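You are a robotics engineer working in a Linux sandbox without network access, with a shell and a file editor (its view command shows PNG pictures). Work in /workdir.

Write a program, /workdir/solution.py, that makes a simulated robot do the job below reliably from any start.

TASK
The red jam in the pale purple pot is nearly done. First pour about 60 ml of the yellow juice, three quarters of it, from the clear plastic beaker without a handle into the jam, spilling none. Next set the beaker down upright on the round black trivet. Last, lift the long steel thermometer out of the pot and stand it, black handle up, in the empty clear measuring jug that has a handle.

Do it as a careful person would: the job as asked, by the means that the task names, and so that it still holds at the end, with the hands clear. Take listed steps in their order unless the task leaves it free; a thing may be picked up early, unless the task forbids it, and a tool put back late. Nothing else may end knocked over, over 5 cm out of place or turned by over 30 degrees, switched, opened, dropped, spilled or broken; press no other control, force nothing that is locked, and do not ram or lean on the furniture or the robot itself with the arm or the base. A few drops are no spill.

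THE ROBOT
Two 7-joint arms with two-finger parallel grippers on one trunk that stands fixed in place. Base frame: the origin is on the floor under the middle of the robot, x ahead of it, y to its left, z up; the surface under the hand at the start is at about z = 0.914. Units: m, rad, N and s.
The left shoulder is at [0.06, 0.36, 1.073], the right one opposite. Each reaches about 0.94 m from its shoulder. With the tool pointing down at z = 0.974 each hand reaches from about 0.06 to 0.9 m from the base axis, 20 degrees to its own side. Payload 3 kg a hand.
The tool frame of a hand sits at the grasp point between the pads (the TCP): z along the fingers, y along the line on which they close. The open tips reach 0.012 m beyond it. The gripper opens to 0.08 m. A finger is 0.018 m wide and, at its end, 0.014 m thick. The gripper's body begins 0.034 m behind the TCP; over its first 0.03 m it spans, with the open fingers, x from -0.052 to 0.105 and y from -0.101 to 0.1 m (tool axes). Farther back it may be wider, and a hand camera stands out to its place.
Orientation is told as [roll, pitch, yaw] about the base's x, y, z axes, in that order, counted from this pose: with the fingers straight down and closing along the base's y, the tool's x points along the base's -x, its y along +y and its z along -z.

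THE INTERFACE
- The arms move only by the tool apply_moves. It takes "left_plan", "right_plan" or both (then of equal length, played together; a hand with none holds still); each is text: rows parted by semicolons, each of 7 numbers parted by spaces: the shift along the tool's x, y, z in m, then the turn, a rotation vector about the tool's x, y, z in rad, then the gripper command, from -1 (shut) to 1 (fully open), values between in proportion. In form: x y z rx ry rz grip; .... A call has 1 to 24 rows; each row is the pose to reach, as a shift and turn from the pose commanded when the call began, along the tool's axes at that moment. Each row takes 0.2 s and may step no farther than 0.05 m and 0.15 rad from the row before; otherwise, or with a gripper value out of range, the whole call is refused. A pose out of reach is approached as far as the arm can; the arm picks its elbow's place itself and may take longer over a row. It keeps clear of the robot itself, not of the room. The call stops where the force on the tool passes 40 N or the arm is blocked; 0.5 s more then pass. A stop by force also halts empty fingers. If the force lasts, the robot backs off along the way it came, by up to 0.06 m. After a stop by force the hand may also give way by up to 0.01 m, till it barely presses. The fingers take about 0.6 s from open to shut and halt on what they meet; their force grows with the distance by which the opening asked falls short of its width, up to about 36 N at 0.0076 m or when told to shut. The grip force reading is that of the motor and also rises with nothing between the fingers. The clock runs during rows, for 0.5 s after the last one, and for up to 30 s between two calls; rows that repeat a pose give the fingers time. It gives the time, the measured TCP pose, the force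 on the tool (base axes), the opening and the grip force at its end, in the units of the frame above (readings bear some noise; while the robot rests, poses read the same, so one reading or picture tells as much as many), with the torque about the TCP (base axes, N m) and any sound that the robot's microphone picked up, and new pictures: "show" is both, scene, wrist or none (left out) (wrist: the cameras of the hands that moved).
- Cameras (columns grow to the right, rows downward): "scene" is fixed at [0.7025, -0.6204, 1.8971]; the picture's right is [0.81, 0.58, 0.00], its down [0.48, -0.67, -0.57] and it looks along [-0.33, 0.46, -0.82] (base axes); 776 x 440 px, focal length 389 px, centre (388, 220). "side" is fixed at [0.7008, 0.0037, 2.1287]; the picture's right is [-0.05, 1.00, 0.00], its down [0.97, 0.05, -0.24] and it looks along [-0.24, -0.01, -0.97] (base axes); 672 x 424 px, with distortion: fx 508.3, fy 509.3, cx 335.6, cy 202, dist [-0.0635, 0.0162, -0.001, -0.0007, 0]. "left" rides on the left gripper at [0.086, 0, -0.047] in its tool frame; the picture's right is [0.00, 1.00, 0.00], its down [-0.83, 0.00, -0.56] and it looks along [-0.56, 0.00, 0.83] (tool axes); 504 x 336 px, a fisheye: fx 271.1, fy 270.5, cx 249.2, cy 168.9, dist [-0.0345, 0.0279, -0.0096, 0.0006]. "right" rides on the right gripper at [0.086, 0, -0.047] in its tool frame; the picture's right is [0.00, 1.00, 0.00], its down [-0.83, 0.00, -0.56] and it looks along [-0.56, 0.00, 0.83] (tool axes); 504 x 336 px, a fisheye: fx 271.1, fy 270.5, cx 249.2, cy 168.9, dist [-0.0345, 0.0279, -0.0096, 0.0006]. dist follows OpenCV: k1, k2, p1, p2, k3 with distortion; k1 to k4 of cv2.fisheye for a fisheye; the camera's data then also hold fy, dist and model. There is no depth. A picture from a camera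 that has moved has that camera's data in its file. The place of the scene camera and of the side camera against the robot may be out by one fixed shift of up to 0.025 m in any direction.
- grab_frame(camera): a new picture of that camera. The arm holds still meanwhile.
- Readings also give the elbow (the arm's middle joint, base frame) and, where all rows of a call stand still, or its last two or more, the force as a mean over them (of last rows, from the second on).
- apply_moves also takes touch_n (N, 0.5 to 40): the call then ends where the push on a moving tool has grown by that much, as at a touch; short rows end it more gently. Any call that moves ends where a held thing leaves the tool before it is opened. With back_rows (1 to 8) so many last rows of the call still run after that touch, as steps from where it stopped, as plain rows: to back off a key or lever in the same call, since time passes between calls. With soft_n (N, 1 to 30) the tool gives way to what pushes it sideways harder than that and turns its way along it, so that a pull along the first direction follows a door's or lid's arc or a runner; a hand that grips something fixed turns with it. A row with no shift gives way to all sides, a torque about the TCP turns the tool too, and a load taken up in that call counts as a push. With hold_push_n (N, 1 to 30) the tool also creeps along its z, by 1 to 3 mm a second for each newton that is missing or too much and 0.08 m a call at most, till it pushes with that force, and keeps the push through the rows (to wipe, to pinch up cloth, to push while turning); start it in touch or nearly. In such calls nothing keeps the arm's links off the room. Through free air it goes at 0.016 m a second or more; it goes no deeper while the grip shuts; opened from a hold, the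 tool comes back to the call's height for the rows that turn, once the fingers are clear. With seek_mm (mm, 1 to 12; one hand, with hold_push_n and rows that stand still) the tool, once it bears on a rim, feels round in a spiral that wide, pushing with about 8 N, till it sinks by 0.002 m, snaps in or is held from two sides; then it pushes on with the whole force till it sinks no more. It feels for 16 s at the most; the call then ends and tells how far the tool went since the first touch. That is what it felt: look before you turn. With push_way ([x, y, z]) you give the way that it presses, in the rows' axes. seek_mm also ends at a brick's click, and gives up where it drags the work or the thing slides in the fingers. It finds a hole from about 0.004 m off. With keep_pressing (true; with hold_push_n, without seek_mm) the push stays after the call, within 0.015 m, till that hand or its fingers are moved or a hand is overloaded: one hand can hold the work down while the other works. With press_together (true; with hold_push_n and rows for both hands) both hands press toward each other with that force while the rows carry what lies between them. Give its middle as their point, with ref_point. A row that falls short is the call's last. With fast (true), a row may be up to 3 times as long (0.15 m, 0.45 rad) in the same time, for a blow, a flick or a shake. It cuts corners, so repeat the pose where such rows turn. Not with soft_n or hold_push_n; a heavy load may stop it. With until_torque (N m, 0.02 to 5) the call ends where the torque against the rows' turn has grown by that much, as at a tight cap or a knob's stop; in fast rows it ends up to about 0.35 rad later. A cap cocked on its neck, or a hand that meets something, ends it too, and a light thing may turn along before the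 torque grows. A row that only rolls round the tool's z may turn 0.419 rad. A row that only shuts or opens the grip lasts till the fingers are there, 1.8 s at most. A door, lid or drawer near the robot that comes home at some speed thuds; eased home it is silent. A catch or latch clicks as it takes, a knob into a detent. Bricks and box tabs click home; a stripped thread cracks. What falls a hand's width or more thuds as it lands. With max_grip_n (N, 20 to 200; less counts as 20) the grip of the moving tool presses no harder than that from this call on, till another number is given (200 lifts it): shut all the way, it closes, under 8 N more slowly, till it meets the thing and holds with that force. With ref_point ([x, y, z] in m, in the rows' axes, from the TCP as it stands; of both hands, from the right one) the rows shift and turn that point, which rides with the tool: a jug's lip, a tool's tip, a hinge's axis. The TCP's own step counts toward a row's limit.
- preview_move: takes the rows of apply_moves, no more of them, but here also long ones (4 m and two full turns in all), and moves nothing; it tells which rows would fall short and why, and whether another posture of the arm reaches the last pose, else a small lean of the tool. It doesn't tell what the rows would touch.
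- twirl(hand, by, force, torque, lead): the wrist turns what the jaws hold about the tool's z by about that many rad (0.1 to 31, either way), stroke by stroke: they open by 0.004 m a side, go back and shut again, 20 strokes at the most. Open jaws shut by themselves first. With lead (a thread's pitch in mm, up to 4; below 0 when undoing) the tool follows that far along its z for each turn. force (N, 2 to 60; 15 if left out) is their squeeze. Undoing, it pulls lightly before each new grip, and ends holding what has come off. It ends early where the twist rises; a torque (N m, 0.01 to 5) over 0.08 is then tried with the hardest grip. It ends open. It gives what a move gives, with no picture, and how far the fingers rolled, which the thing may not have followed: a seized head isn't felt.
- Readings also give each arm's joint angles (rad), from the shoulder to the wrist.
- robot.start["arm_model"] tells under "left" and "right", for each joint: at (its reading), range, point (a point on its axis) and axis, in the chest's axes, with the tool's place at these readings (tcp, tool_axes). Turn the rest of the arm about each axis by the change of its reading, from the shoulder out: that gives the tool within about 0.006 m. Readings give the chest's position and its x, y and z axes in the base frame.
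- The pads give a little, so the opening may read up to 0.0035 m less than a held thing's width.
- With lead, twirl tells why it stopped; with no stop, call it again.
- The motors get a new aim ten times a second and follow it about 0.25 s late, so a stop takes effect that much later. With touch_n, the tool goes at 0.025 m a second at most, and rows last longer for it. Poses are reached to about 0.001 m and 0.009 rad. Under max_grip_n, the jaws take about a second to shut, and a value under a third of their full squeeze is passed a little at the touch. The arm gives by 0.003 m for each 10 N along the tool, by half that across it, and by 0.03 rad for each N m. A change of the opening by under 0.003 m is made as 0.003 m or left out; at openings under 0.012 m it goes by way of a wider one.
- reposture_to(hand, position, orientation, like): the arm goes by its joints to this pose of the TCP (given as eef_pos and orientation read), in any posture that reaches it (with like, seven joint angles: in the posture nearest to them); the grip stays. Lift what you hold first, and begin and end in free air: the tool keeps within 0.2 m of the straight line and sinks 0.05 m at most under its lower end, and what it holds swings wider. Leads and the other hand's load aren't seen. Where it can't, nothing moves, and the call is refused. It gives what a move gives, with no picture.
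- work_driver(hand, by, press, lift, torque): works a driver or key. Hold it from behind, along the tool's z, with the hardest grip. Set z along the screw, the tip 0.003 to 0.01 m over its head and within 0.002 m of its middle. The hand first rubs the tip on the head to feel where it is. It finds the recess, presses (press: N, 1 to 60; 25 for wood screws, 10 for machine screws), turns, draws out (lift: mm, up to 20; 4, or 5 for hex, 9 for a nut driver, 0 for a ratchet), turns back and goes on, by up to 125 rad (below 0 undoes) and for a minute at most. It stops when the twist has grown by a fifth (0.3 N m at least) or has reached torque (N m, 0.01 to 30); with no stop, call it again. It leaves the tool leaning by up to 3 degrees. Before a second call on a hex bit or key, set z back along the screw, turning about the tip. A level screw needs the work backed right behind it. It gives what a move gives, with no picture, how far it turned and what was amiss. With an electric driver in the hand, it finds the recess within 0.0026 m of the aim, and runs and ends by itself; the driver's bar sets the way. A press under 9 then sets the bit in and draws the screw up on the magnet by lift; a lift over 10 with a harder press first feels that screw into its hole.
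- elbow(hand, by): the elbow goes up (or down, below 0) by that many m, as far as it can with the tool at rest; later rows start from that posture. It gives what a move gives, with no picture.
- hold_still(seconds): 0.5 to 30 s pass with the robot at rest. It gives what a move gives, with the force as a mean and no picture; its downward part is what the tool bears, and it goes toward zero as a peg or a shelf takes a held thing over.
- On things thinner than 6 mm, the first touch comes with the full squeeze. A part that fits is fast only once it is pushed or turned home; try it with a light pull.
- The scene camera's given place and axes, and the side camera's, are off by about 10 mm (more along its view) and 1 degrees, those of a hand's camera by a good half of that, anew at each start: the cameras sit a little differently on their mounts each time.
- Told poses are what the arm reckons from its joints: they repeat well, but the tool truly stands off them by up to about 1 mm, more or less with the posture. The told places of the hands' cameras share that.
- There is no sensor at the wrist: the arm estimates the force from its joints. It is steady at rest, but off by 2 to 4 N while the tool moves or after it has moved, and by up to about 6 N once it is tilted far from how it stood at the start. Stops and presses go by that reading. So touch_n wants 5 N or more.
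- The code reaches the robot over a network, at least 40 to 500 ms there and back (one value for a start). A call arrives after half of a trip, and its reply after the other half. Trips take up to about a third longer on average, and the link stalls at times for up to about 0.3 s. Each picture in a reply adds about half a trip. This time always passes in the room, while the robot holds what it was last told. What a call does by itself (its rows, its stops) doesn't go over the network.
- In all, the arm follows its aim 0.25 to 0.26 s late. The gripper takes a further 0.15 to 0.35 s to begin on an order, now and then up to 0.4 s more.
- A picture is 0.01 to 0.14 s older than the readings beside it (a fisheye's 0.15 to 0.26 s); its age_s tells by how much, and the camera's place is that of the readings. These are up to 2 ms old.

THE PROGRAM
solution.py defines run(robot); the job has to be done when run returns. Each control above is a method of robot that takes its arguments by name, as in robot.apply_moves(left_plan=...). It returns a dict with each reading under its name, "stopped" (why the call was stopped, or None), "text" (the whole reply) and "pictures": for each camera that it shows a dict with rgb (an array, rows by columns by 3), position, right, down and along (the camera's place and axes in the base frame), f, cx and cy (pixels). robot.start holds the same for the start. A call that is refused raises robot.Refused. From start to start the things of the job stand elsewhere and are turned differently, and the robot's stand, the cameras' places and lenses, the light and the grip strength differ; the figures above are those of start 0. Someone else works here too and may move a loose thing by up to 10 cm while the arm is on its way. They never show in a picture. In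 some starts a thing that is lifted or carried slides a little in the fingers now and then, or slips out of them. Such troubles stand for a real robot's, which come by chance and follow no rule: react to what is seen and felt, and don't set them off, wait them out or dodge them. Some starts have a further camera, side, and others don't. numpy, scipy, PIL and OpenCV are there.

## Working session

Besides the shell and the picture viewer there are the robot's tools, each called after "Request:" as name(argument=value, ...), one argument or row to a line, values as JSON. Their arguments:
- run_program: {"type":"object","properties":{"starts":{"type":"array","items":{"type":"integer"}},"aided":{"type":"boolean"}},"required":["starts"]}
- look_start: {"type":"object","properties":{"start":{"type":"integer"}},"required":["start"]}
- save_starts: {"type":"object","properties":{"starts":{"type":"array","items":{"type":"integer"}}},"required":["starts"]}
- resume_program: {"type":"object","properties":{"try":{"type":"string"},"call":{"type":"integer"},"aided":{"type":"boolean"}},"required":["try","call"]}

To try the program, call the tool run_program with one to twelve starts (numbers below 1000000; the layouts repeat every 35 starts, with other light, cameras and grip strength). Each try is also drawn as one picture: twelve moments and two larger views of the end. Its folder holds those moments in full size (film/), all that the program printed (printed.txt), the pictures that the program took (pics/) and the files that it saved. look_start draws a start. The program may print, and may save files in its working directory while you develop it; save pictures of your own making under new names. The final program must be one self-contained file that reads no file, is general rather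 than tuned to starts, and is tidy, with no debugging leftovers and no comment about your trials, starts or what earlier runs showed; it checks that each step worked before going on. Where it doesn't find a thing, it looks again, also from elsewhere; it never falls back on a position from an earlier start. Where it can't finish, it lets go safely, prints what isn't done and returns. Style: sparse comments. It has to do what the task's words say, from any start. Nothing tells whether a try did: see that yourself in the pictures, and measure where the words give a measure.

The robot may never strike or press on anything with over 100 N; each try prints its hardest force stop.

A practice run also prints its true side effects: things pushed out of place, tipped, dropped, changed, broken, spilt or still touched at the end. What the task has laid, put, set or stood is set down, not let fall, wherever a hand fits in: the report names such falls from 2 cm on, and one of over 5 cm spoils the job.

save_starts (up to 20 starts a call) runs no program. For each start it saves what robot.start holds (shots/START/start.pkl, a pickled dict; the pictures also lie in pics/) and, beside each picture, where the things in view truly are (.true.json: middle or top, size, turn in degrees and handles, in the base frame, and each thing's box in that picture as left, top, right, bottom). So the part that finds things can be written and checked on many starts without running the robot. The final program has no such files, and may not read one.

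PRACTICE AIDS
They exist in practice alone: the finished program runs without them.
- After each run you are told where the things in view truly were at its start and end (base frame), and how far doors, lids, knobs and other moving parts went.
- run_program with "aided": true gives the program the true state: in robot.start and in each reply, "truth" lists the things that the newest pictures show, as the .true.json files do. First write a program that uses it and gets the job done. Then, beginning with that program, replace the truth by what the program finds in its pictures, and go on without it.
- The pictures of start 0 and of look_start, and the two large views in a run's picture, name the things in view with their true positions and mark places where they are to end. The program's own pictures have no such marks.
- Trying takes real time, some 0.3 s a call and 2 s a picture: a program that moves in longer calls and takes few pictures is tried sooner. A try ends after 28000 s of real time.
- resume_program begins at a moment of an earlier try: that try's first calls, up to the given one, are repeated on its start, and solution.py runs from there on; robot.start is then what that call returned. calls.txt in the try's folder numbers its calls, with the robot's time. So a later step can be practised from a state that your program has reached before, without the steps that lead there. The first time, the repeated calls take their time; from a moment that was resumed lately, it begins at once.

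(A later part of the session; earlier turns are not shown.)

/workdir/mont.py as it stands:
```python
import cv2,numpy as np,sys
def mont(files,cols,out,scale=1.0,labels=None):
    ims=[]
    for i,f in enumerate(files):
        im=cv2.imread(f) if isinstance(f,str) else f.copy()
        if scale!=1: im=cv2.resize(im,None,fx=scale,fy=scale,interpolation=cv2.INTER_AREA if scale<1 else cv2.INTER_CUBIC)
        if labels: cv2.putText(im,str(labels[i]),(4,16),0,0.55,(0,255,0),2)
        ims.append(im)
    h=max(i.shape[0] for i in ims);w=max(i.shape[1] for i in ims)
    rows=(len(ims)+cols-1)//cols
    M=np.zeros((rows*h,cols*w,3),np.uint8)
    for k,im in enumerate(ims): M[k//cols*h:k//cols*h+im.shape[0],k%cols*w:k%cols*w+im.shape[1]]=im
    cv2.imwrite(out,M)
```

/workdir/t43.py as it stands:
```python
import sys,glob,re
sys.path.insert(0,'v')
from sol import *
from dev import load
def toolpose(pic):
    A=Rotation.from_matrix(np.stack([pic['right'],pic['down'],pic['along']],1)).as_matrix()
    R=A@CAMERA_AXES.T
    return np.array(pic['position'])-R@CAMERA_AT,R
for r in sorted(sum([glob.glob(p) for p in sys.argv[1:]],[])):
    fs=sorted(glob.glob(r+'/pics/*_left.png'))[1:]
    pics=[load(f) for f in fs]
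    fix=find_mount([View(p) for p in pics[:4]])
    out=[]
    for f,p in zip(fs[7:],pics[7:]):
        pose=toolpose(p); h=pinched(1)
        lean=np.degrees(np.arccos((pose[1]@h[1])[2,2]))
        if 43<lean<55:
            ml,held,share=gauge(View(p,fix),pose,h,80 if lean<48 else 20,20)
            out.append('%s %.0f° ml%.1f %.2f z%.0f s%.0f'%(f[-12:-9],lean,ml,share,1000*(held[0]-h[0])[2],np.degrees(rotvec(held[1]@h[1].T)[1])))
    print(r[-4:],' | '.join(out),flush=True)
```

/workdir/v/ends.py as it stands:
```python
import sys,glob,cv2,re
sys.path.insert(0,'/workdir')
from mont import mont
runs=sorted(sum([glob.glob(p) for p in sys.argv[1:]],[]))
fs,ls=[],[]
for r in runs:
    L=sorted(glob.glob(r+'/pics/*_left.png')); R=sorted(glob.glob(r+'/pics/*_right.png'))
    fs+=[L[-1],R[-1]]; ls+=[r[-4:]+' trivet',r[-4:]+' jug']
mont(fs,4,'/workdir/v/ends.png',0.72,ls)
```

View /workdir/v/m.png

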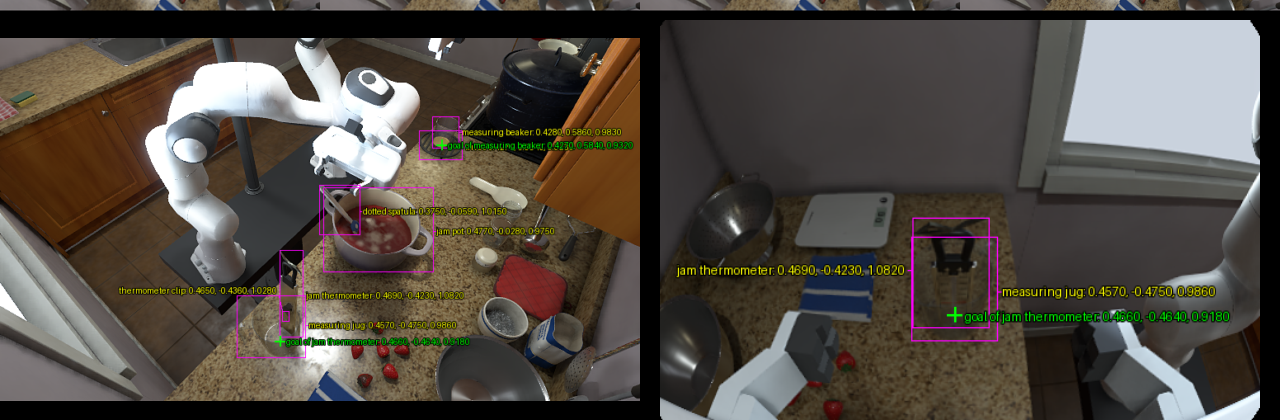

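Request:
run_program(
  starts=[2088,2089,2090,2091,2092,2093,2094,2095,2096,2097,2098],
)

```text
start 2088: the program ran to its end; ended at 233 s after 142 calls; force stops 0; side effects: none; picture: runs/054_start2088/film.png
truly, at the start (base frame, m): measuring beaker middle [0.283, 0.243, 0.965], turned -3.0 degrees; jam pot middle [0.409, -0.016, 0.975], turned 163.0 degrees; trivet top [0.362, 0.424, 0.932], turned -95.0 degrees; jam thermometer middle [0.328, -0.129, 1.08], turned 143.0 degrees; measuring jug top [0.392, -0.55, 0.918], turned 93.0 degrees; jar lid middle [0.695, 0.23, 0.994], turned -80.0 degrees; dotted spatula middle [0.516, -0.016, 1.015], turned -90.0 degrees; capped canning jar middle [0.695, 0.23, 0.956], turned -80.0 degrees; open canning jar middle [0.695, 0.33, 0.956], turned -60.0 degrees; dial middle [0.705, 0.115, 0.962], turned to 0.0 degrees (shut 0.0, open 355.0); trivet middle [0.362, 0.424, 0.923], turned -95.0 degrees
truly, at the end (base frame, m): measuring beaker middle [0.362, 0.425, 0.983], turned -33.0 degrees; jam pot middle [0.409, -0.016, 0.975], turned 163.0 degrees; trivet top [0.362, 0.424, 0.932], turned -95.0 degrees; jam thermometer middle [0.393, -0.605, 1.056], turned 174.0 degrees; measuring jug top [0.392, -0.55, 0.918], turned 93.0 degrees; measuring jug middle [0.391, -0.535, 0.986], turned 93.0 degrees; trivet middle [0.362, 0.424, 0.923], turned -95.0 degrees
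truly, parts that move: dial turns from 0 (shut) to 355 (open) degrees: 0 at the start, 0 to 0 on the way, 0 at the end; thermometer clip turns from -19 (shut) to 25 (open) degrees: -7.7 at the start, -7.7 to -7.7 on the way, -7.7 at the end; kitchen scale tare button slides from 0 (shut) to 2 (open) mm: -0 at the start, -0 to -0 on the way, -0 at the end
Done; about 60 of 80 ml of juice were poured.

start 2089: the program ran to its end; ended at 262 s after 136 calls; force stops 0; side effects: none; picture: runs/054_start2089/film.png
truly, at the start (base frame, m): measuring beaker middle [0.66, 0.141, 0.965], turned 22.0 degrees; jam pot middle [0.558, -0.111, 0.975], turned 5.0 degrees; trivet top [0.44, 0.318, 0.932], turned -120.0 degrees; jam thermometer middle [0.591, 0.024, 1.08], turned -14.0 degrees; measuring jug top [0.424, -0.398, 0.918], turned -107.0 degrees; dotted spatula middle [0.459, -0.151, 1.015], turned 113.0 degrees; thermometer clip middle [0.595, 0.024, 1.024], turned to -7.7 degrees (shut -19.0, open 25.0); trivet middle [0.44, 0.318, 0.923], turned -120.0 degrees; jar lid middle [0.795, 0.18, 0.994], turned -80.0 degrees; measuring jug middle [0.42, -0.412, 0.986], turned -107.0 degrees
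truly, at the end (base frame, m): measuring beaker middle [0.442, 0.317, 0.983], turned -170.0 degrees; jam pot middle [0.558, -0.111, 0.975], turned 5.0 degrees; trivet top [0.44, 0.318, 0.932], turned -120.0 degrees; jam thermometer middle [0.43, -0.353, 1.081], turned -177.0 degrees; measuring jug top [0.424, -0.398, 0.918], turned -107.0 degrees; dotted spatula middle [0.459, -0.151, 1.015], turned 113.0 degrees; thermometer clip middle [0.427, -0.366, 1.028], turned to -19.0 degrees (shut -19.0, open 25.0); measuring jug middle [0.42, -0.412, 0.986], turned -107.0 degrees; trivet middle [0.44, 0.318, 0.923], turned -120.0 degrees
truly, parts that move: thermometer clip turns from -19 (shut) to 25 (open) degrees: -7.7 at the start, -19 to -7.7 on the way, -19 at the end; dial turns from 0 (shut) to 355 (open) degrees: 0 at the start, 0 to 0 on the way, 0 at the end
Done; about 58 of 80 ml of juice were poured.

start 2090: the program ran to its end; ended at 225 s after 134 calls; force stops 0; side effects: none; picture: runs/054_start2090/film.png
truly, at the start (base frame, m): measuring beaker middle [0.35, 0.24, 0.965], turned -90.0 degrees; jam pot middle [0.451, -0.023, 0.975], turned 94.0 degrees; trivet top [0.335, 0.567, 0.932], turned -95.0 degrees; jam thermometer middle [0.317, 0.011, 1.08], turned 75.0 degrees; measuring jug top [0.403, -0.444, 0.918], turned -106.0 degrees; dotted spatula middle [0.49, -0.123, 1.015], turned -158.0 degrees; thermometer clip middle [0.317, 0.015, 1.024], turned to -7.7 degrees (shut -19.0, open 25.0)
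truly, at the end (base frame, m): measuring beaker middle [0.336, 0.566, 0.983], turned 179.0 degrees; jam pot middle [0.451, -0.023, 0.975], turned 94.0 degrees; trivet top [0.335, 0.567, 0.932], turned -95.0 degrees; jam thermometer middle [0.405, -0.401, 1.082], turned -176.0 degrees; measuring jug top [0.403, -0.444, 0.918], turned -106.0 degrees; dotted spatula middle [0.49, -0.123, 1.015], turned -157.0 degrees; thermometer clip middle [0.402, -0.413, 1.028], turned to -19.0 degrees (shut -19.0, open 25.0); trivet middle [0.335, 0.567, 0.923], turned -95.0 degrees; measuring jug middle [0.399, -0.458, 0.986], turned -106.0 degrees
truly, parts that move: thermometer clip turns from -19 (shut) to 25 (open) degrees: -7.7 at the start, -19 to -7.7 on the way, -19 at the end; dial turns from 0 (shut) to 355 (open) degrees: 0 at the start, 0 to 0 on the way, 0 at the end; drawer cabinet top drawer slides from 0 (shut) to 400 (open) mm: 0 at the start, 0 to 0 on the way, 0 at the end; front right burner knob turns from 0 (shut) to 165 (open) degrees: 0 at the start, 0 to 0 on the way, 0 at the end; back right burner knob turns from 0 (shut) to 165 (open) degrees: 0 at the start, 0 to 0 on the way, 0 at the end
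Done; about 61 of 78 ml of juice were poured.

start 2091: the program ran to its end; ended at 243 s after 135 calls; force stops 0; side effects: none; picture: runs/054_start2091/film.png
truly, at the start (base frame, m): measuring beaker middle [0.611, 0.251, 0.965], turned -175.0 degrees; jam pot middle [0.502, -0.121, 0.975], turned 8.0 degrees; trivet top [0.439, 0.254, 0.932], turned -179.0 degrees; jam thermometer middle [0.527, 0.015, 1.08], turned -11.0 degrees; measuring jug top [0.416, -0.605, 0.918], turned 129.0 degrees; thermometer clip middle [0.531, 0.016, 1.024], turned to -7.7 degrees (shut -19.0, open 25.0); dotted spatula middle [0.405, -0.167, 1.015], turned 116.0 degrees; trivet middle [0.439, 0.254, 0.923], turned -179.0 degrees; jar lid middle [0.745, 0.18, 0.994], turned -80.0 degrees
truly, at the end (base frame, m): measuring beaker middle [0.437, 0.251, 0.983], turned 29.0 degrees; jam pot middle [0.502, -0.121, 0.975], turned 8.0 degrees; trivet top [0.439, 0.254, 0.932], turned -179.0 degrees; jam thermometer middle [0.42, -0.563, 1.082], turned -180.0 degrees; measuring jug top [0.416, -0.605, 0.918], turned 129.0 degrees; thermometer clip middle [0.417, -0.576, 1.028], turned to -19.0 degrees (shut -19.0, open 25.0); dotted spatula middle [0.405, -0.167, 1.015], turned 117.0 degrees; measuring jug middle [0.407, -0.594, 0.986], turned 129.0 degrees
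truly, parts that move: thermometer clip turns from -19 (shut) to 25 (open) degrees: -7.7 at the start, -19 to -7.7 on the way, -19 at the end; dial turns from 0 (shut) to 355 (open) degrees: 0 at the start, 0 to 0 on the way, 0 at the end; drawer cabinet top drawer slides from 0 (shut) to 400 (open) mm: 0 at the start, 0 to 0 on the way, 0 at the end; kitchen scale tare button slides from 0 (shut) to 2 (open) mm: -0 at the start, -0 to -0 on the way, -0 at the end
Done; about 59 of 79 ml of juice were poured.

start 2092: the program ran to its end; ended at 206 s after 136 calls; force stops 0; side effects: none; picture: runs/054_start2092/film.png
truly, at the start (base frame, m): measuring beaker middle [0.581, 0.265, 0.965], turned 108.0 degrees; jam pot middle [0.396, -0.02, 0.975], turned -172.0 degrees; trivet top [0.367, 0.58, 0.932], turned -147.0 degrees; jam thermometer middle [0.371, -0.156, 1.08], turned 169.0 degrees; measuring jug top [0.374, -0.539, 0.918], turned -2.0 degrees; thermometer clip middle [0.367, -0.157, 1.024], turned to -7.7 degrees (shut -19.0, open 25.0); dotted spatula middle [0.493, 0.026, 1.015], turned -64.0 degrees; jar lid middle [0.695, 0.23, 0.994], turned -80.0 degrees; strawberry middle [0.56, -0.27, 0.929], turned -90.0 degrees; strawberry middle [0.6, -0.32, 0.93], turned -23.0 degrees; strawberry middle [0.55, -0.365, 0.929], turned 111.0 degrees
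truly, at the end (base frame, m): measuring beaker middle [0.367, 0.581, 0.983], turned -18.0 degrees; jam pot middle [0.396, -0.02, 0.975], turned -172.0 degrees; trivet top [0.367, 0.58, 0.932], turned -147.0 degrees; jam thermometer middle [0.378, -0.497, 1.082], turned 180.0 degrees; measuring jug top [0.374, -0.539, 0.918], turned -2.0 degrees; trivet middle [0.367, 0.58, 0.923], turned -147.0 degrees; measuring jug middle [0.389, -0.54, 0.986], turned -2.0 degrees
truly, parts that move: thermometer clip turns from -19 (shut) to 25 (open) degrees: -7.7 at the start, -7.7 to -7.7 on the way, -7.7 at the end; dial turns from 0 (shut) to 355 (open) degrees: 0 at the start, 0 to 0 on the way, 0 at the end; drawer cabinet top drawer slides from 0 (shut) to 400 (open) mm: 0 at the start, 0 to 0 on the way, 0 at the end; front right burner knob turns from 0 (shut) to 165 (open) degrees: 0 at the start, 0 to 0 on the way, 0 at the end; back right burner knob turns from 0 (shut) to 165 (open) degrees: 0 at the start, 0 to 0 on the way, 0 at the end; kitchen scale tare button slides from 0 (shut) to 2 (open) mm: -0 at the start, -0 to -0 on the way, -0 at the end
Done; about 62 of 78 ml of juice were poured.

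start 2093: the program ran to its end; ended at 255 s after 138 calls; force stops 0; side effects: none; picture: runs/054_start2093/film.png
truly, at the start (base frame, m): measuring beaker middle [0.385, 0.27, 0.965], turned 134.0 degrees; jam pot middle [0.431, -0.096, 0.975], turned 12.0 degrees; trivet top [0.358, 0.491, 0.932], turned -121.0 degrees; jam thermometer middle [0.446, 0.042, 1.08], turned -7.0 degrees; measuring jug top [0.359, -0.473, 0.918], turned -12.0 degrees; mug middle [0.82, 0.227, 1.459], turned -150.0 degrees; skimmer middle [0.942, -0.23, 1.257], turned -175.0 degrees; slotted spoon middle [0.942, -0.33, 1.267], turned 173.0 degrees; thermometer clip middle [0.45, 0.042, 1.024], turned to -7.7 degrees (shut -19.0, open 25.0); dotted spatula middle [0.337, -0.148, 1.015], turned 120.0 degrees; strawberry middle [0.56, -0.32, 0.929], turned -90.0 degrees; strawberry middle [0.64, -0.336, 0.927], turned 46.0 degrees; jar lid middle [0.695, 0.18, 0.994], turned -80.0 degrees; strawberry middle [0.6, -0.37, 0.93], turned -23.0 degrees; turner middle [0.94, -0.43, 1.266], turned 180.0 degrees; sugar bowl middle [0.815, -0.11, 0.952], turned -90.0 degrees
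truly, at the end (base frame, m): measuring beaker middle [0.357, 0.491, 0.983], turned 65.0 degrees; jam pot middle [0.431, -0.096, 0.975], turned 12.0 degrees; trivet top [0.358, 0.491, 0.932], turned -121.0 degrees; jam thermometer middle [0.358, -0.43, 1.081], turned -175.0 degrees; measuring jug top [0.358, -0.473, 0.918], turned -12.0 degrees; dotted spatula middle [0.337, -0.148, 1.015], turned 120.0 degrees; thermometer clip middle [0.355, -0.445, 1.028], turned to -19.0 degrees (shut -19.0, open 25.0); trivet middle [0.358, 0.491, 0.923], turned -121.0 degrees; measuring jug middle [0.373, -0.476, 0.986], turned -12.0 degrees
truly, parts that move: thermometer clip turns from -19 (shut) to 25 (open) degrees: -7.7 at the start, -19 to -7.7 on the way, -19 at the end; dial turns from 0 (shut) to 355 (open) degrees: 0 at the start, 0 to 0 on the way, 0 at the end; front right burner knob turns from 0 (shut) to 165 (open) degrees: 0 at the start, 0 to 0 on the way, 0 at the end; back right burner knob turns from 0 (shut) to 165 (open) degrees: 0 at the start, 0 to 0 on the way, 0 at the end
Done; about 61 of 78 ml of juice were poured.

start 2094: the program ran to its end; ended at 257 s after 135 calls; force stops 0; side effects: none; picture: runs/054_start2094/film.png
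truly, at the start (base frame, m): measuring beaker middle [0.554, 0.273, 0.965], turned -14.0 degrees; jam pot middle [0.508, -0.039, 0.975], turned -21.0 degrees; trivet top [0.44, 0.465, 0.932], turned -62.0 degrees; jam thermometer middle [0.596, 0.068, 1.08], turned -40.0 degrees; measuring jug top [0.479, -0.519, 0.918], turned -122.0 degrees; dotted spatula middle [0.401, -0.032, 1.015], turned 87.0 degrees; thermometer clip middle [0.599, 0.067, 1.024], turned to -7.7 degrees (shut -19.0, open 25.0); jar lid middle [0.795, 0.23, 0.994], turned -80.0 degrees; trivet middle [0.44, 0.465, 0.923], turned -62.0 degrees; strawberry middle [0.66, -0.27, 0.929], turned -90.0 degrees; capped canning jar middle [0.795, 0.23, 0.956], turned -80.0 degrees; open canning jar middle [0.795, 0.33, 0.956], turned -60.0 degrees
truly, at the end (base frame, m): measuring beaker middle [0.438, 0.466, 0.983], turned -67.0 degrees; jam pot middle [0.508, -0.039, 0.975], turned -21.0 degrees; trivet top [0.44, 0.465, 0.932], turned -62.0 degrees; jam thermometer middle [0.483, -0.478, 1.082], turned -180.0 degrees; measuring jug top [0.479, -0.519, 0.918], turned -122.0 degrees; thermometer clip middle [0.479, -0.49, 1.028], turned to -19.0 degrees (shut -19.0, open 25.0); trivet middle [0.44, 0.465, 0.923], turned -62.0 degrees; dotted spatula middle [0.401, -0.032, 1.015], turned 88.0 degrees; measuring jug middle [0.471, -0.531, 0.986], turned -122.0 degrees
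truly, parts that move: thermometer clip turns from -19 (shut) to 25 (open) degrees: -7.7 at the start, -19 to -7.7 on the way, -19 at the end; dial turns from 0 (shut) to 355 (open) degrees: 0 at the start, 0 to 0 on the way, 0 at the end; front right burner knob turns from 0 (shut) to 165 (open) degrees: 0 at the start, 0 to 0 on the way, 0 at the end; kitchen scale tare button slides from 0 (shut) to 2 (open) mm: -0 at the start, -0 to -0 on the way, -0 at the end
Done; about 57 of 81 ml of juice were poured.

start 2095: the program ran to its end; ended at 256 s after 136 calls; force stops 0; side effects: none; picture: runs/054_start2095/film.png
truly, at the start (base frame, m): measuring beaker middle [0.508, 0.195, 0.965], turned -153.0 degrees; jam pot middle [0.447, -0.088, 0.975], turned 94.0 degrees; trivet top [0.451, 0.524, 0.932], turned 40.0 degrees; jam thermometer middle [0.313, -0.054, 1.08], turned 75.0 degrees; measuring jug top [0.42, -0.53, 0.918], turned -179.0 degrees; dotted spatula middle [0.486, -0.188, 1.015], turned -158.0 degrees; thermometer clip middle [0.313, -0.049, 1.024], turned to -7.7 degrees (shut -19.0, open 25.0)
truly, at the end (base frame, m): measuring beaker middle [0.455, 0.526, 0.983], turned 1.0 degrees; jam pot middle [0.447, -0.088, 0.975], turned 94.0 degrees; trivet top [0.451, 0.524, 0.932], turned 40.0 degrees; jam thermometer middle [0.423, -0.488, 1.082], turned -179.0 degrees; measuring jug top [0.42, -0.53, 0.918], turned -179.0 degrees; dotted spatula middle [0.486, -0.188, 1.015], turned -158.0 degrees; thermometer clip middle [0.419, -0.5, 1.028], turned to -19.0 degrees (shut -19.0, open 25.0); trivet middle [0.451, 0.524, 0.923], turned 40.0 degrees; measuring jug middle [0.405, -0.53, 0.986], turned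 -179.0 degrees
truly, parts that move: thermometer clip turns from -19 (shut) to 25 (open) degrees: -7.7 at the start, -19 to -7.7 on the way, -19 at the end; dial turns from 0 (shut) to 355 (open) degrees: 0 at the start, 0 to 0 on the way, 0 at the end; front right burner knob turns from 0 (shut) to 165 (open) degrees: 0 at the start, 0 to 0 on the way, 0 at the end; back right burner knob turns from 0 (shut) to 165 (open) degrees: 0 at the start, 0 to 0 on the way, 0 at the end
Done; about 61 of 83 ml of juice were poured.

start 2096: the program ran to its end; ended at 274 s after 145 calls; force stops 0; side effects: none; picture: runs/054_start2096/film.png
truly, at the start (base frame, m): measuring beaker middle [0.332, 0.2, 0.965], turned -10.0 degrees; jam pot middle [0.39, -0.064, 0.975], turned 91.0 degrees; trivet top [0.409, 0.525, 0.932], turned 54.0 degrees; jam thermometer middle [0.258, -0.022, 1.08], turned 71.0 degrees; measuring jug top [0.407, -0.599, 0.918], turned -165.0 degrees; dotted spatula middle [0.423, -0.166, 1.015], turned -162.0 degrees; strawberry middle [0.61, -0.32, 0.929], turned -90.0 degrees; thermometer clip middle [0.258, -0.018, 1.024], turned to -7.7 degrees (shut -19.0, open 25.0)
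truly, at the end (base frame, m): measuring beaker middle [0.409, 0.525, 0.983], turned -139.0 degrees; jam pot middle [0.39, -0.064, 0.975], turned 91.0 degrees; trivet top [0.409, 0.525, 0.932], turned 54.0 degrees; jam thermometer middle [0.416, -0.557, 1.081], turned 174.0 degrees; measuring jug top [0.407, -0.599, 0.918], turned -165.0 degrees; trivet middle [0.409, 0.525, 0.923], turned 54.0 degrees; dotted spatula middle [0.423, -0.166, 1.015], turned -161.0 degrees; measuring jug middle [0.393, -0.603, 0.986], turned -165.0 degrees
truly, parts that move: thermometer clip turns from -19 (shut) to 25 (open) degrees: -7.7 at the start, -19 to -7.7 on the way, -19 at the end; drawer cabinet top drawer slides from 0 (shut) to 400 (open) mm: 0 at the start, 0 to 0 on the way, 0 at the end; dial turns from 0 (shut) to 355 (open) degrees: 0 at the start, 0 to 0 on the way, 0 at the end; front right burner knob turns from 0 (shut) to 165 (open) degrees: 0 at the start, 0 to 0 on the way, 0 at the end; back right burner knob turns from 0 (shut) to 165 (open) degrees: 0 at the start, 0 to 0 on the way, 0 at the end; kitchen scale tare button slides from 0 (shut) to 2 (open) mm: -0 at the start, -0 to -0 on the way, -0 at the end
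Done; about 62 of 78 ml of juice were poured.

start 2097: the program ran to its end; ended at 223 s after 137 calls; force stops 0; side effects: none; picture: runs/054_start2097/film.png
truly, at the start (base frame, m): measuring beaker middle [0.566, 0.18, 0.965], turned 0.0 degrees; jam pot middle [0.511, -0.084, 0.975], turned -9.0 degrees; trivet top [0.431, 0.506, 0.932], turned -94.0 degrees; jam thermometer middle [0.575, 0.039, 1.08], turned -28.0 degrees; measuring jug top [0.445, -0.4, 0.918], turned -180.0 degrees; dotted spatula middle [0.405, -0.099, 1.015], turned 99.0 degrees; thermometer clip middle [0.579, 0.038, 1.024], turned to -7.7 degrees (shut -19.0, open 25.0); measuring jug middle [0.43, -0.4, 0.986], turned -180.0 degrees
truly, at the end (base frame, m): measuring beaker middle [0.431, 0.506, 0.983], turned -175.0 degrees; jam pot middle [0.511, -0.084, 0.975], turned -9.0 degrees; trivet top [0.431, 0.506, 0.932], turned -94.0 degrees; jam thermometer middle [0.423, -0.364, 1.081], turned -144.0 degrees; dotted spatula middle [0.405, -0.099, 1.015], turned 99.0 degrees; thermometer clip middle [0.429, -0.378, 1.028], turned to -19.0 degrees (shut -19.0, open 25.0); trivet middle [0.431, 0.506, 0.923], turned -94.0 degrees; measuring jug middle [0.43, -0.4, 0.986], turned -180.0 degrees
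truly, parts that move: thermometer clip turns from -19 (shut) to 25 (open) degrees: -7.7 at the start, -19 to -7.7 on the way, -19 at the end; dial turns from 0 (shut) to 355 (open) degrees: 0 at the start, 0 to 0 on the way, 0 at the end; drawer cabinet top drawer slides from 0 (shut) to 400 (open) mm: 0 at the start, 0 to 0 on the way, 0 at the end; front right burner knob turns from 0 (shut) to 165 (open) degrees: 0 at the start, 0 to 0 on the way, 0 at the end; back right burner knob turns from 0 (shut) to 165 (open) degrees: 0 at the start, 0 to 0 on the way, 0 at the end; wide cabinet drawer slides from 0 (shut) to 400 (open) mm: 0 at the start, 0 to 0 on the way, 0 at the end
Done; about 61 of 80 ml of juice were poured.

start 2098: the program ran to its end; ended at 214 s after 140 calls; force stops 0; side effects: none; picture: runs/054_start2098/film.png
truly, at the start (base frame, m): measuring beaker middle [0.468, 0.285, 0.965], turned 18.0 degrees; jam pot middle [0.605, -0.028, 0.975], turned 79.0 degrees; trivet top [0.477, 0.507, 0.932], turned -160.0 degrees; jam thermometer middle [0.484, 0.04, 1.08], turned 60.0 degrees; measuring jug top [0.511, -0.473, 0.918], turned 58.0 degrees; thermometer clip middle [0.485, 0.044, 1.024], turned to -7.7 degrees (shut -19.0, open 25.0); dotted spatula middle [0.617, -0.135, 1.015], turned -173.0 degrees
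truly, at the end (base frame, m): measuring beaker middle [0.477, 0.506, 0.983], turned -144.0 degrees; jam pot middle [0.605, -0.028, 0.975], turned 79.0 degrees; trivet top [0.477, 0.507, 0.932], turned -160.0 degrees; jam thermometer middle [0.516, -0.514, 1.082], turned 13.0 degrees; measuring jug top [0.511, -0.473, 0.918], turned 58.0 degrees; thermometer clip middle [0.518, -0.502, 1.028], turned to -19.0 degrees (shut -19.0, open 25.0); measuring jug middle [0.518, -0.461, 0.986], turned 58.0 degrees; trivet middle [0.477, 0.507, 0.923], turned -160.0 degrees
truly, parts that move: thermometer clip turns from -19 (shut) to 25 (open) degrees: -7.7 at the start, -19 to -7.7 on the way, -19 at the end; drawer cabinet top drawer slides from 0 (shut) to 400 (open) mm: 0 at the start, 0 to 0 on the way, 0 at the end; dial turns from 0 (shut) to 355 (open) degrees: 0 at the start, 0 to 0 on the way, 0 at the end; front right burner knob turns from 0 (shut) to 165 (open) degrees: 0 at the start, 0 to 0 on the way, 0 at the end; back right burner knob turns from 0 (shut) to 165 (open) degrees: 0 at the start, 0 to 0 on the way, 0 at the end; kitchen scale tare button slides from 0 (shut) to 2 (open) mm: -0 at the start, -0 to -0 on the way, -0 at the end
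Done; about 62 of 80 ml of juice were poured.
```

```bash
cd /workdir; tail -22 runs/054_start2088/calls.txt | tr '\n' ';'; echo; grep -h "jam thermometer" runs/046_start2065/printed.txt runs/038_start2008/printed.txt runs/037_start2008/printed.txt 2>/dev/null | head; python3 - <<'E'
import glob,cv2
from mont import mont
ims=[];lab=[]
for d in ['runs/054_start2088','runs/046_start2065']+glob.glob('runs/03?_start2008'):
    fs=sorted(glob.glob(d+'/pics/*right.png'))[-3:]
    ims+=[cv2.imread(f) for f in fs]; lab+=[d[-4:]+f[-13:] for f in fs]
mont(ims,3,'v/m.png',1.0,lab)
E
ls runs/054_start2088 runs/054_start2088/film; grep -n "def find_leaning" -A32 parts/c_find.py; grep -n "JUG_\|FOOT\|GRIP_HEIGHT" parts/a_base.py
```

```text
121 191.4 s preview_move;122 195.2 s apply_moves;123 196.4 s hold_still;124 196.6 s grab_frame;125 197.2 s preview_move;126 200.6 s apply_moves;127 205.5 s apply_moves;128 208.4 s apply_moves;129 209.7 s apply_moves;130 213.9 s apply_moves;131 215.2 s apply_moves;132 216.8 s apply_moves;133 218.1 s apply_moves;134 221.8 s apply_moves;135 223.1 s hold_still;136 223.2 s grab_frame;137 224.3 s preview_move;138 229.4 s apply_moves;139 230.7 s hold_still;140 230.8 s grab_frame;141 231.7 s preview_move;142 232.6 s apply_moves;
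runs/054_start2088:
calls.txt
film
film.png
pics
printed.txt
solution.py

runs/054_start2088/film:
00_0s.png
01_19s.png
02_29s.png
03_51s.png
04_67s.png
05_89s.png
06_101s.png
07_124s.png
08_151s.png
09_178s.png
10_201s.png
11_233s.png
148:def find_leaning(views, jug, floor=0.038, rim=0.046, step=0.004):
149-    """The thermometer standing in the jug, its foot within radius `floor` and its plate leaning on radius `rim`.
150-    Gives its pose and the share of its loop that each view shows there."""
151-    feet = level_grid((0, 0), (floor, floor), step, JUG_FLOOR).reshape(-1, 3)
152-    feet = feet[np.hypot(feet[:, 0], feet[:, 1]) <= floor]
153-    up = unit([rim, 0, JUG_HEIGHT] - feet)
154-    across = unit(up * up[:, 1:2] - [0, 1, 0])
155-    axes = np.stack([across, np.cross(up, across), up], -1)
156-    black = np.r_[handle_loop()[::2], handle_block()[::2]]
157-    beside = np.array([[a, 0, h] for a in (-0.028, 0, 0.028) for h in (0.108, 0.122)])
158-    points = feet[:, None] + np.einsum("nij,kj->nki", axes, np.r_[black, beside] + FOOT_DEPTH * UP)
159-    ways = turn(UP * np.arange(0, 2 * np.pi, step / (rim + 0.1))[:, None])
160-    images, scores = [cv2.GaussianBlur(darkness(v), (0, 0), 1.5) for v in views], np.zeros((len(ways), len(feet)))
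161-    for way, score in zip(ways, scores):
162-        for v, image in zip(views, images):
163-            dark, ok = v.sample(image, jug + points @ way.T)
164-            lead = np.percentile(dark[:, :len(black)], 25, axis=1) - dark[:, len(black):].mean(1)
165-            score += np.clip(lead, 0, 1.2) * ok.all(1)
166-    fits = []
167-    for k, i in zip(*np.unravel_index(np.argsort(-scores.ravel())[:24:4], scores.shape)):
168-        fits.append(fit_handle(views, (jug + ways[k] @ (feet[i] + FOOT_DEPTH * up[i]), ways[k] @ axes[i])))
169-    return max(fits, key=lambda fit: sum(fit[1]))
25:JUG_HEIGHT, JUG_FLOOR, JUG_REACH = 0.145, 0.004, 0.11
27:FOOT_DEPTH, GRIP_HEIGHT, LOOP_RADIUS = 0.1635, 0.111, 0.0046
```

View /workdir/v/m.png

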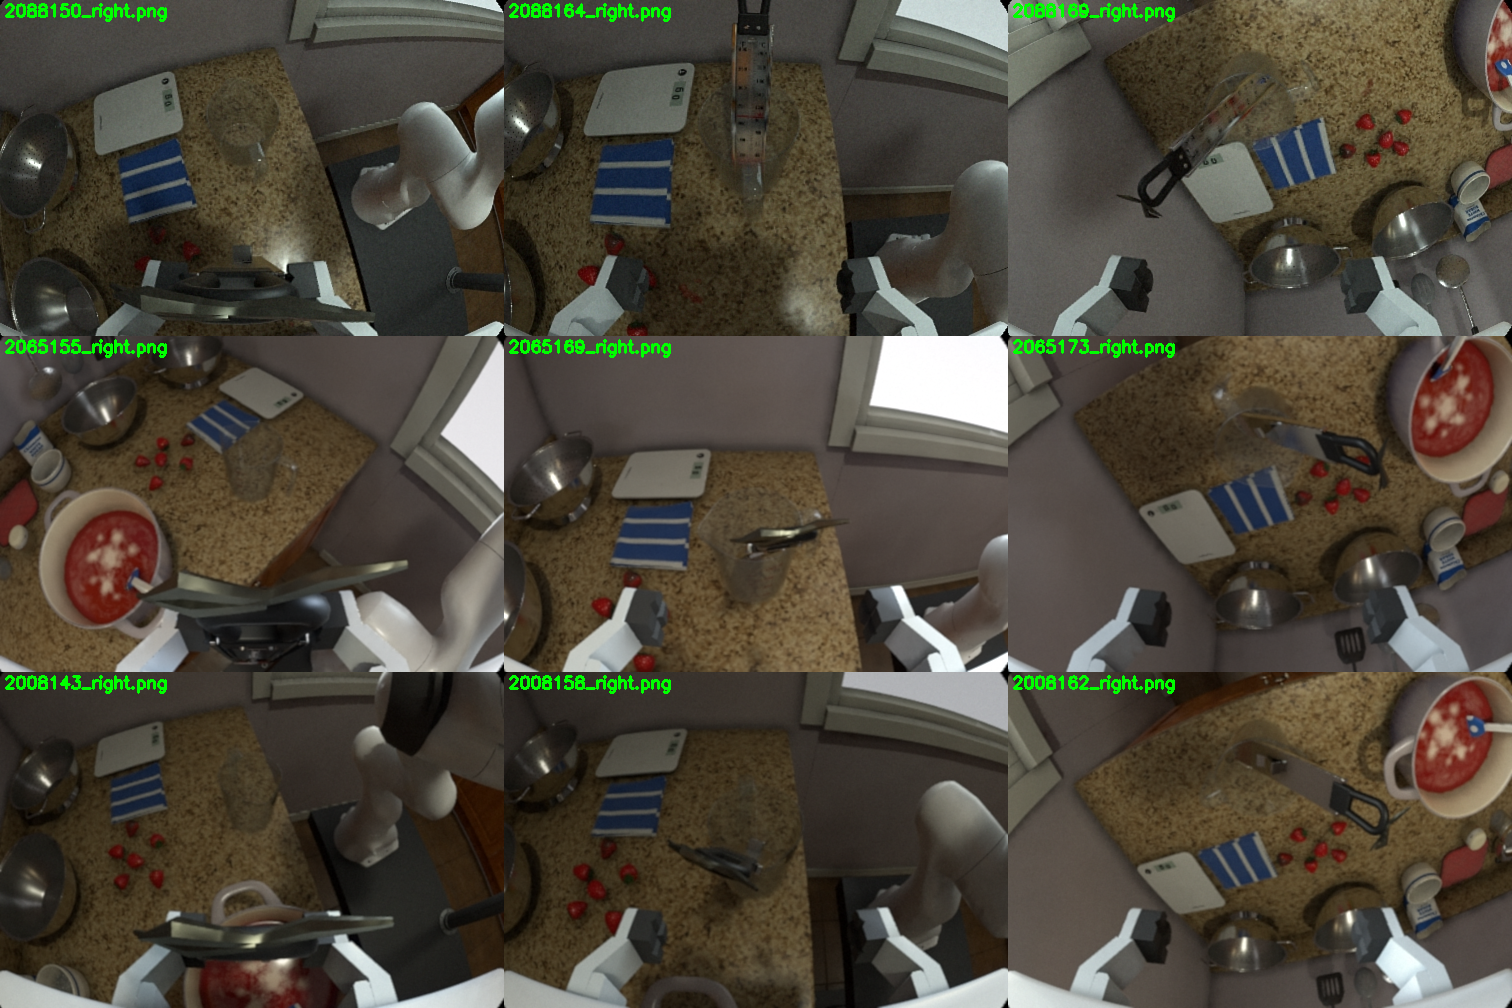

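```bash
cd /workdir && python3 t43.py 'runs/054_*' 2>&1 | tail -12; python3 v/ends.py 'runs/054_*'; cmp solution.py v/final_3.py && cmp solution.py runs/054_start2098/solution.py && echo same; grep -n "open(\|imwrite\|truth\|pickle\|np.load\|np.save\|time\.\|print(\|^import\|^from" solution.py; grep -n "#" solution.py; python3 -m pyflakes solution.py 2>&1 | head; head -12 solution.py
```

```text
2088 076 45° ml79.2 0.80 z-1 s-0 | 081 45° ml79.5 0.86 z-1 s-0 | 095 52° ml19.8 0.73 z-1 s0
2089 075 45° ml79.2 0.77 z-1 s-1 | 079 45° ml79.3 0.82 z-1 s-1 | 093 52° ml21.5 0.76 z-2 s1
2090 069 45° ml78.7 0.68 z-1 s-1 | 074 45° ml78.3 0.79 z-2 s-1 | 088 52° ml16.6 0.76 z-1 s0
2091 070 45° ml80.2 0.77 z-0 s-1 | 075 45° ml80.7 0.71 z0 s-1 | 089 52° ml19.9 0.82 z-0 s-0
2092 073 45° ml78.2 0.85 z-2 s0 | 078 45° ml78.0 0.82 z-2 s-0 | 092 52° ml16.8 0.71 z-1 s-0
2093 075 45° ml78.9 0.74 z3 s-0 | 079 45° ml78.0 0.70 z3 s0 | 093 52° ml17.0 0.62 z3 s-1
2094 072 45° ml80.5 0.88 z0 s-0 | 076 45° ml80.4 0.86 z-0 s-0 | 092 52° ml24.0 0.80 z0 s-1
2095 075 45° ml81.4 0.79 z-1 s-1 | 079 45° ml83.1 0.83 z-0 s-1 | 094 52° ml21.8 0.83 z-1 s-0
2096 084 45° ml79.4 0.68 z-1 s-1 | 089 45° ml78.3 0.71 z-2 s0 | 103 52° ml16.8 0.59 z-1 s0 | 105 52° ml16.9 0.59 z-1 s0
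2097 070 45° ml79.6 0.74 z3 s-0 | 075 45° ml79.5 0.68 z3 s-0 | 089 52° ml18.7 0.68 z4 s-0
2098 070 45° ml81.3 0.88 z-1 s-0 | 075 45° ml81.1 0.82 z-1 s-1 | 089 52° ml18.4 0.70 z-0 s-1
same
6:import cv2
7:import numpy as np
8:from scipy.optimize import brentq, least_squares
9:from scipy.spatial.transform import Rotation
1106:            print("The amount isn't right: %.0f ml were poured." % (self.start - self.juice))
1311:                print("Trying again: %s." % trouble)
1339:            print("Not done: %s (%s)." % (", ".join(name for name, _ in steps[k:]), trouble))
1343:                print("What the hand holds couldn't be set down (%s)." % trouble)
1345:    print("Done; about %.0f of %.0f ml of juice were poured." % (job.start - job.juice, job.start))
381:    # Closing the image fills in the figures printed on the wall.
827:                # A call that breaks off may have moved the hand: go on from where it is.
1035:                    # The pinched wall hangs plumb, so that a slide along it doesn't kick the juice sideways.
1168:        # After a slip the clip may hold it higher than before.
1248:            # The open fingers go a little lower before they draw back, to pass under the tie on the loop.
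python3.13: No module named pyflakes
"""Pours three quarters of the juice into the jam, sets the beaker on the trivet and stands the thermometer in the jug.

Everything is found with the hand cameras. The left hand works with the beaker, the right one with the thermometer.
A pose is a pair of a position and a rotation matrix.
"""
import cv2
import numpy as np
from scipy.optimize import brentq, least_squares
from scipy.spatial.transform import Rotation

TOP = 0.914
UP = np.array([0.0, 0.0, 1.0])
```

View /workdir/v/ends.png

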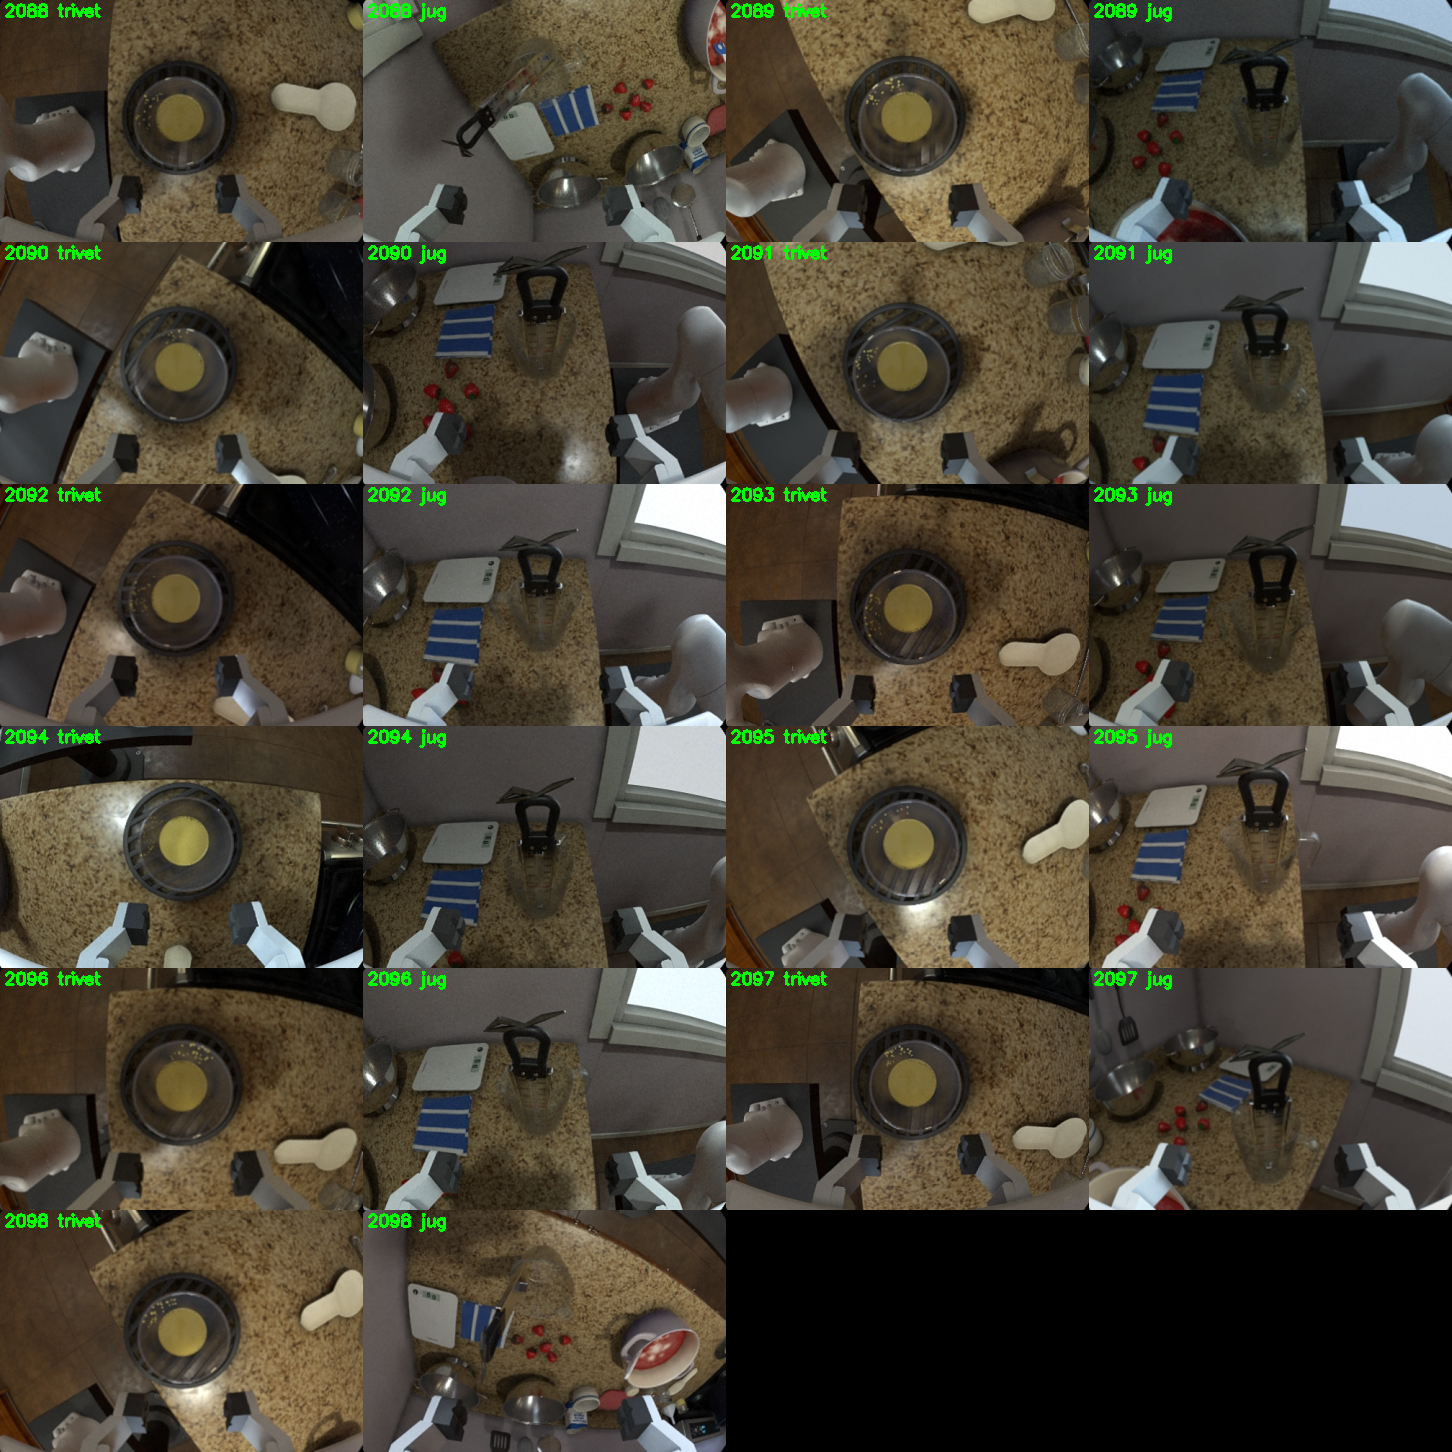

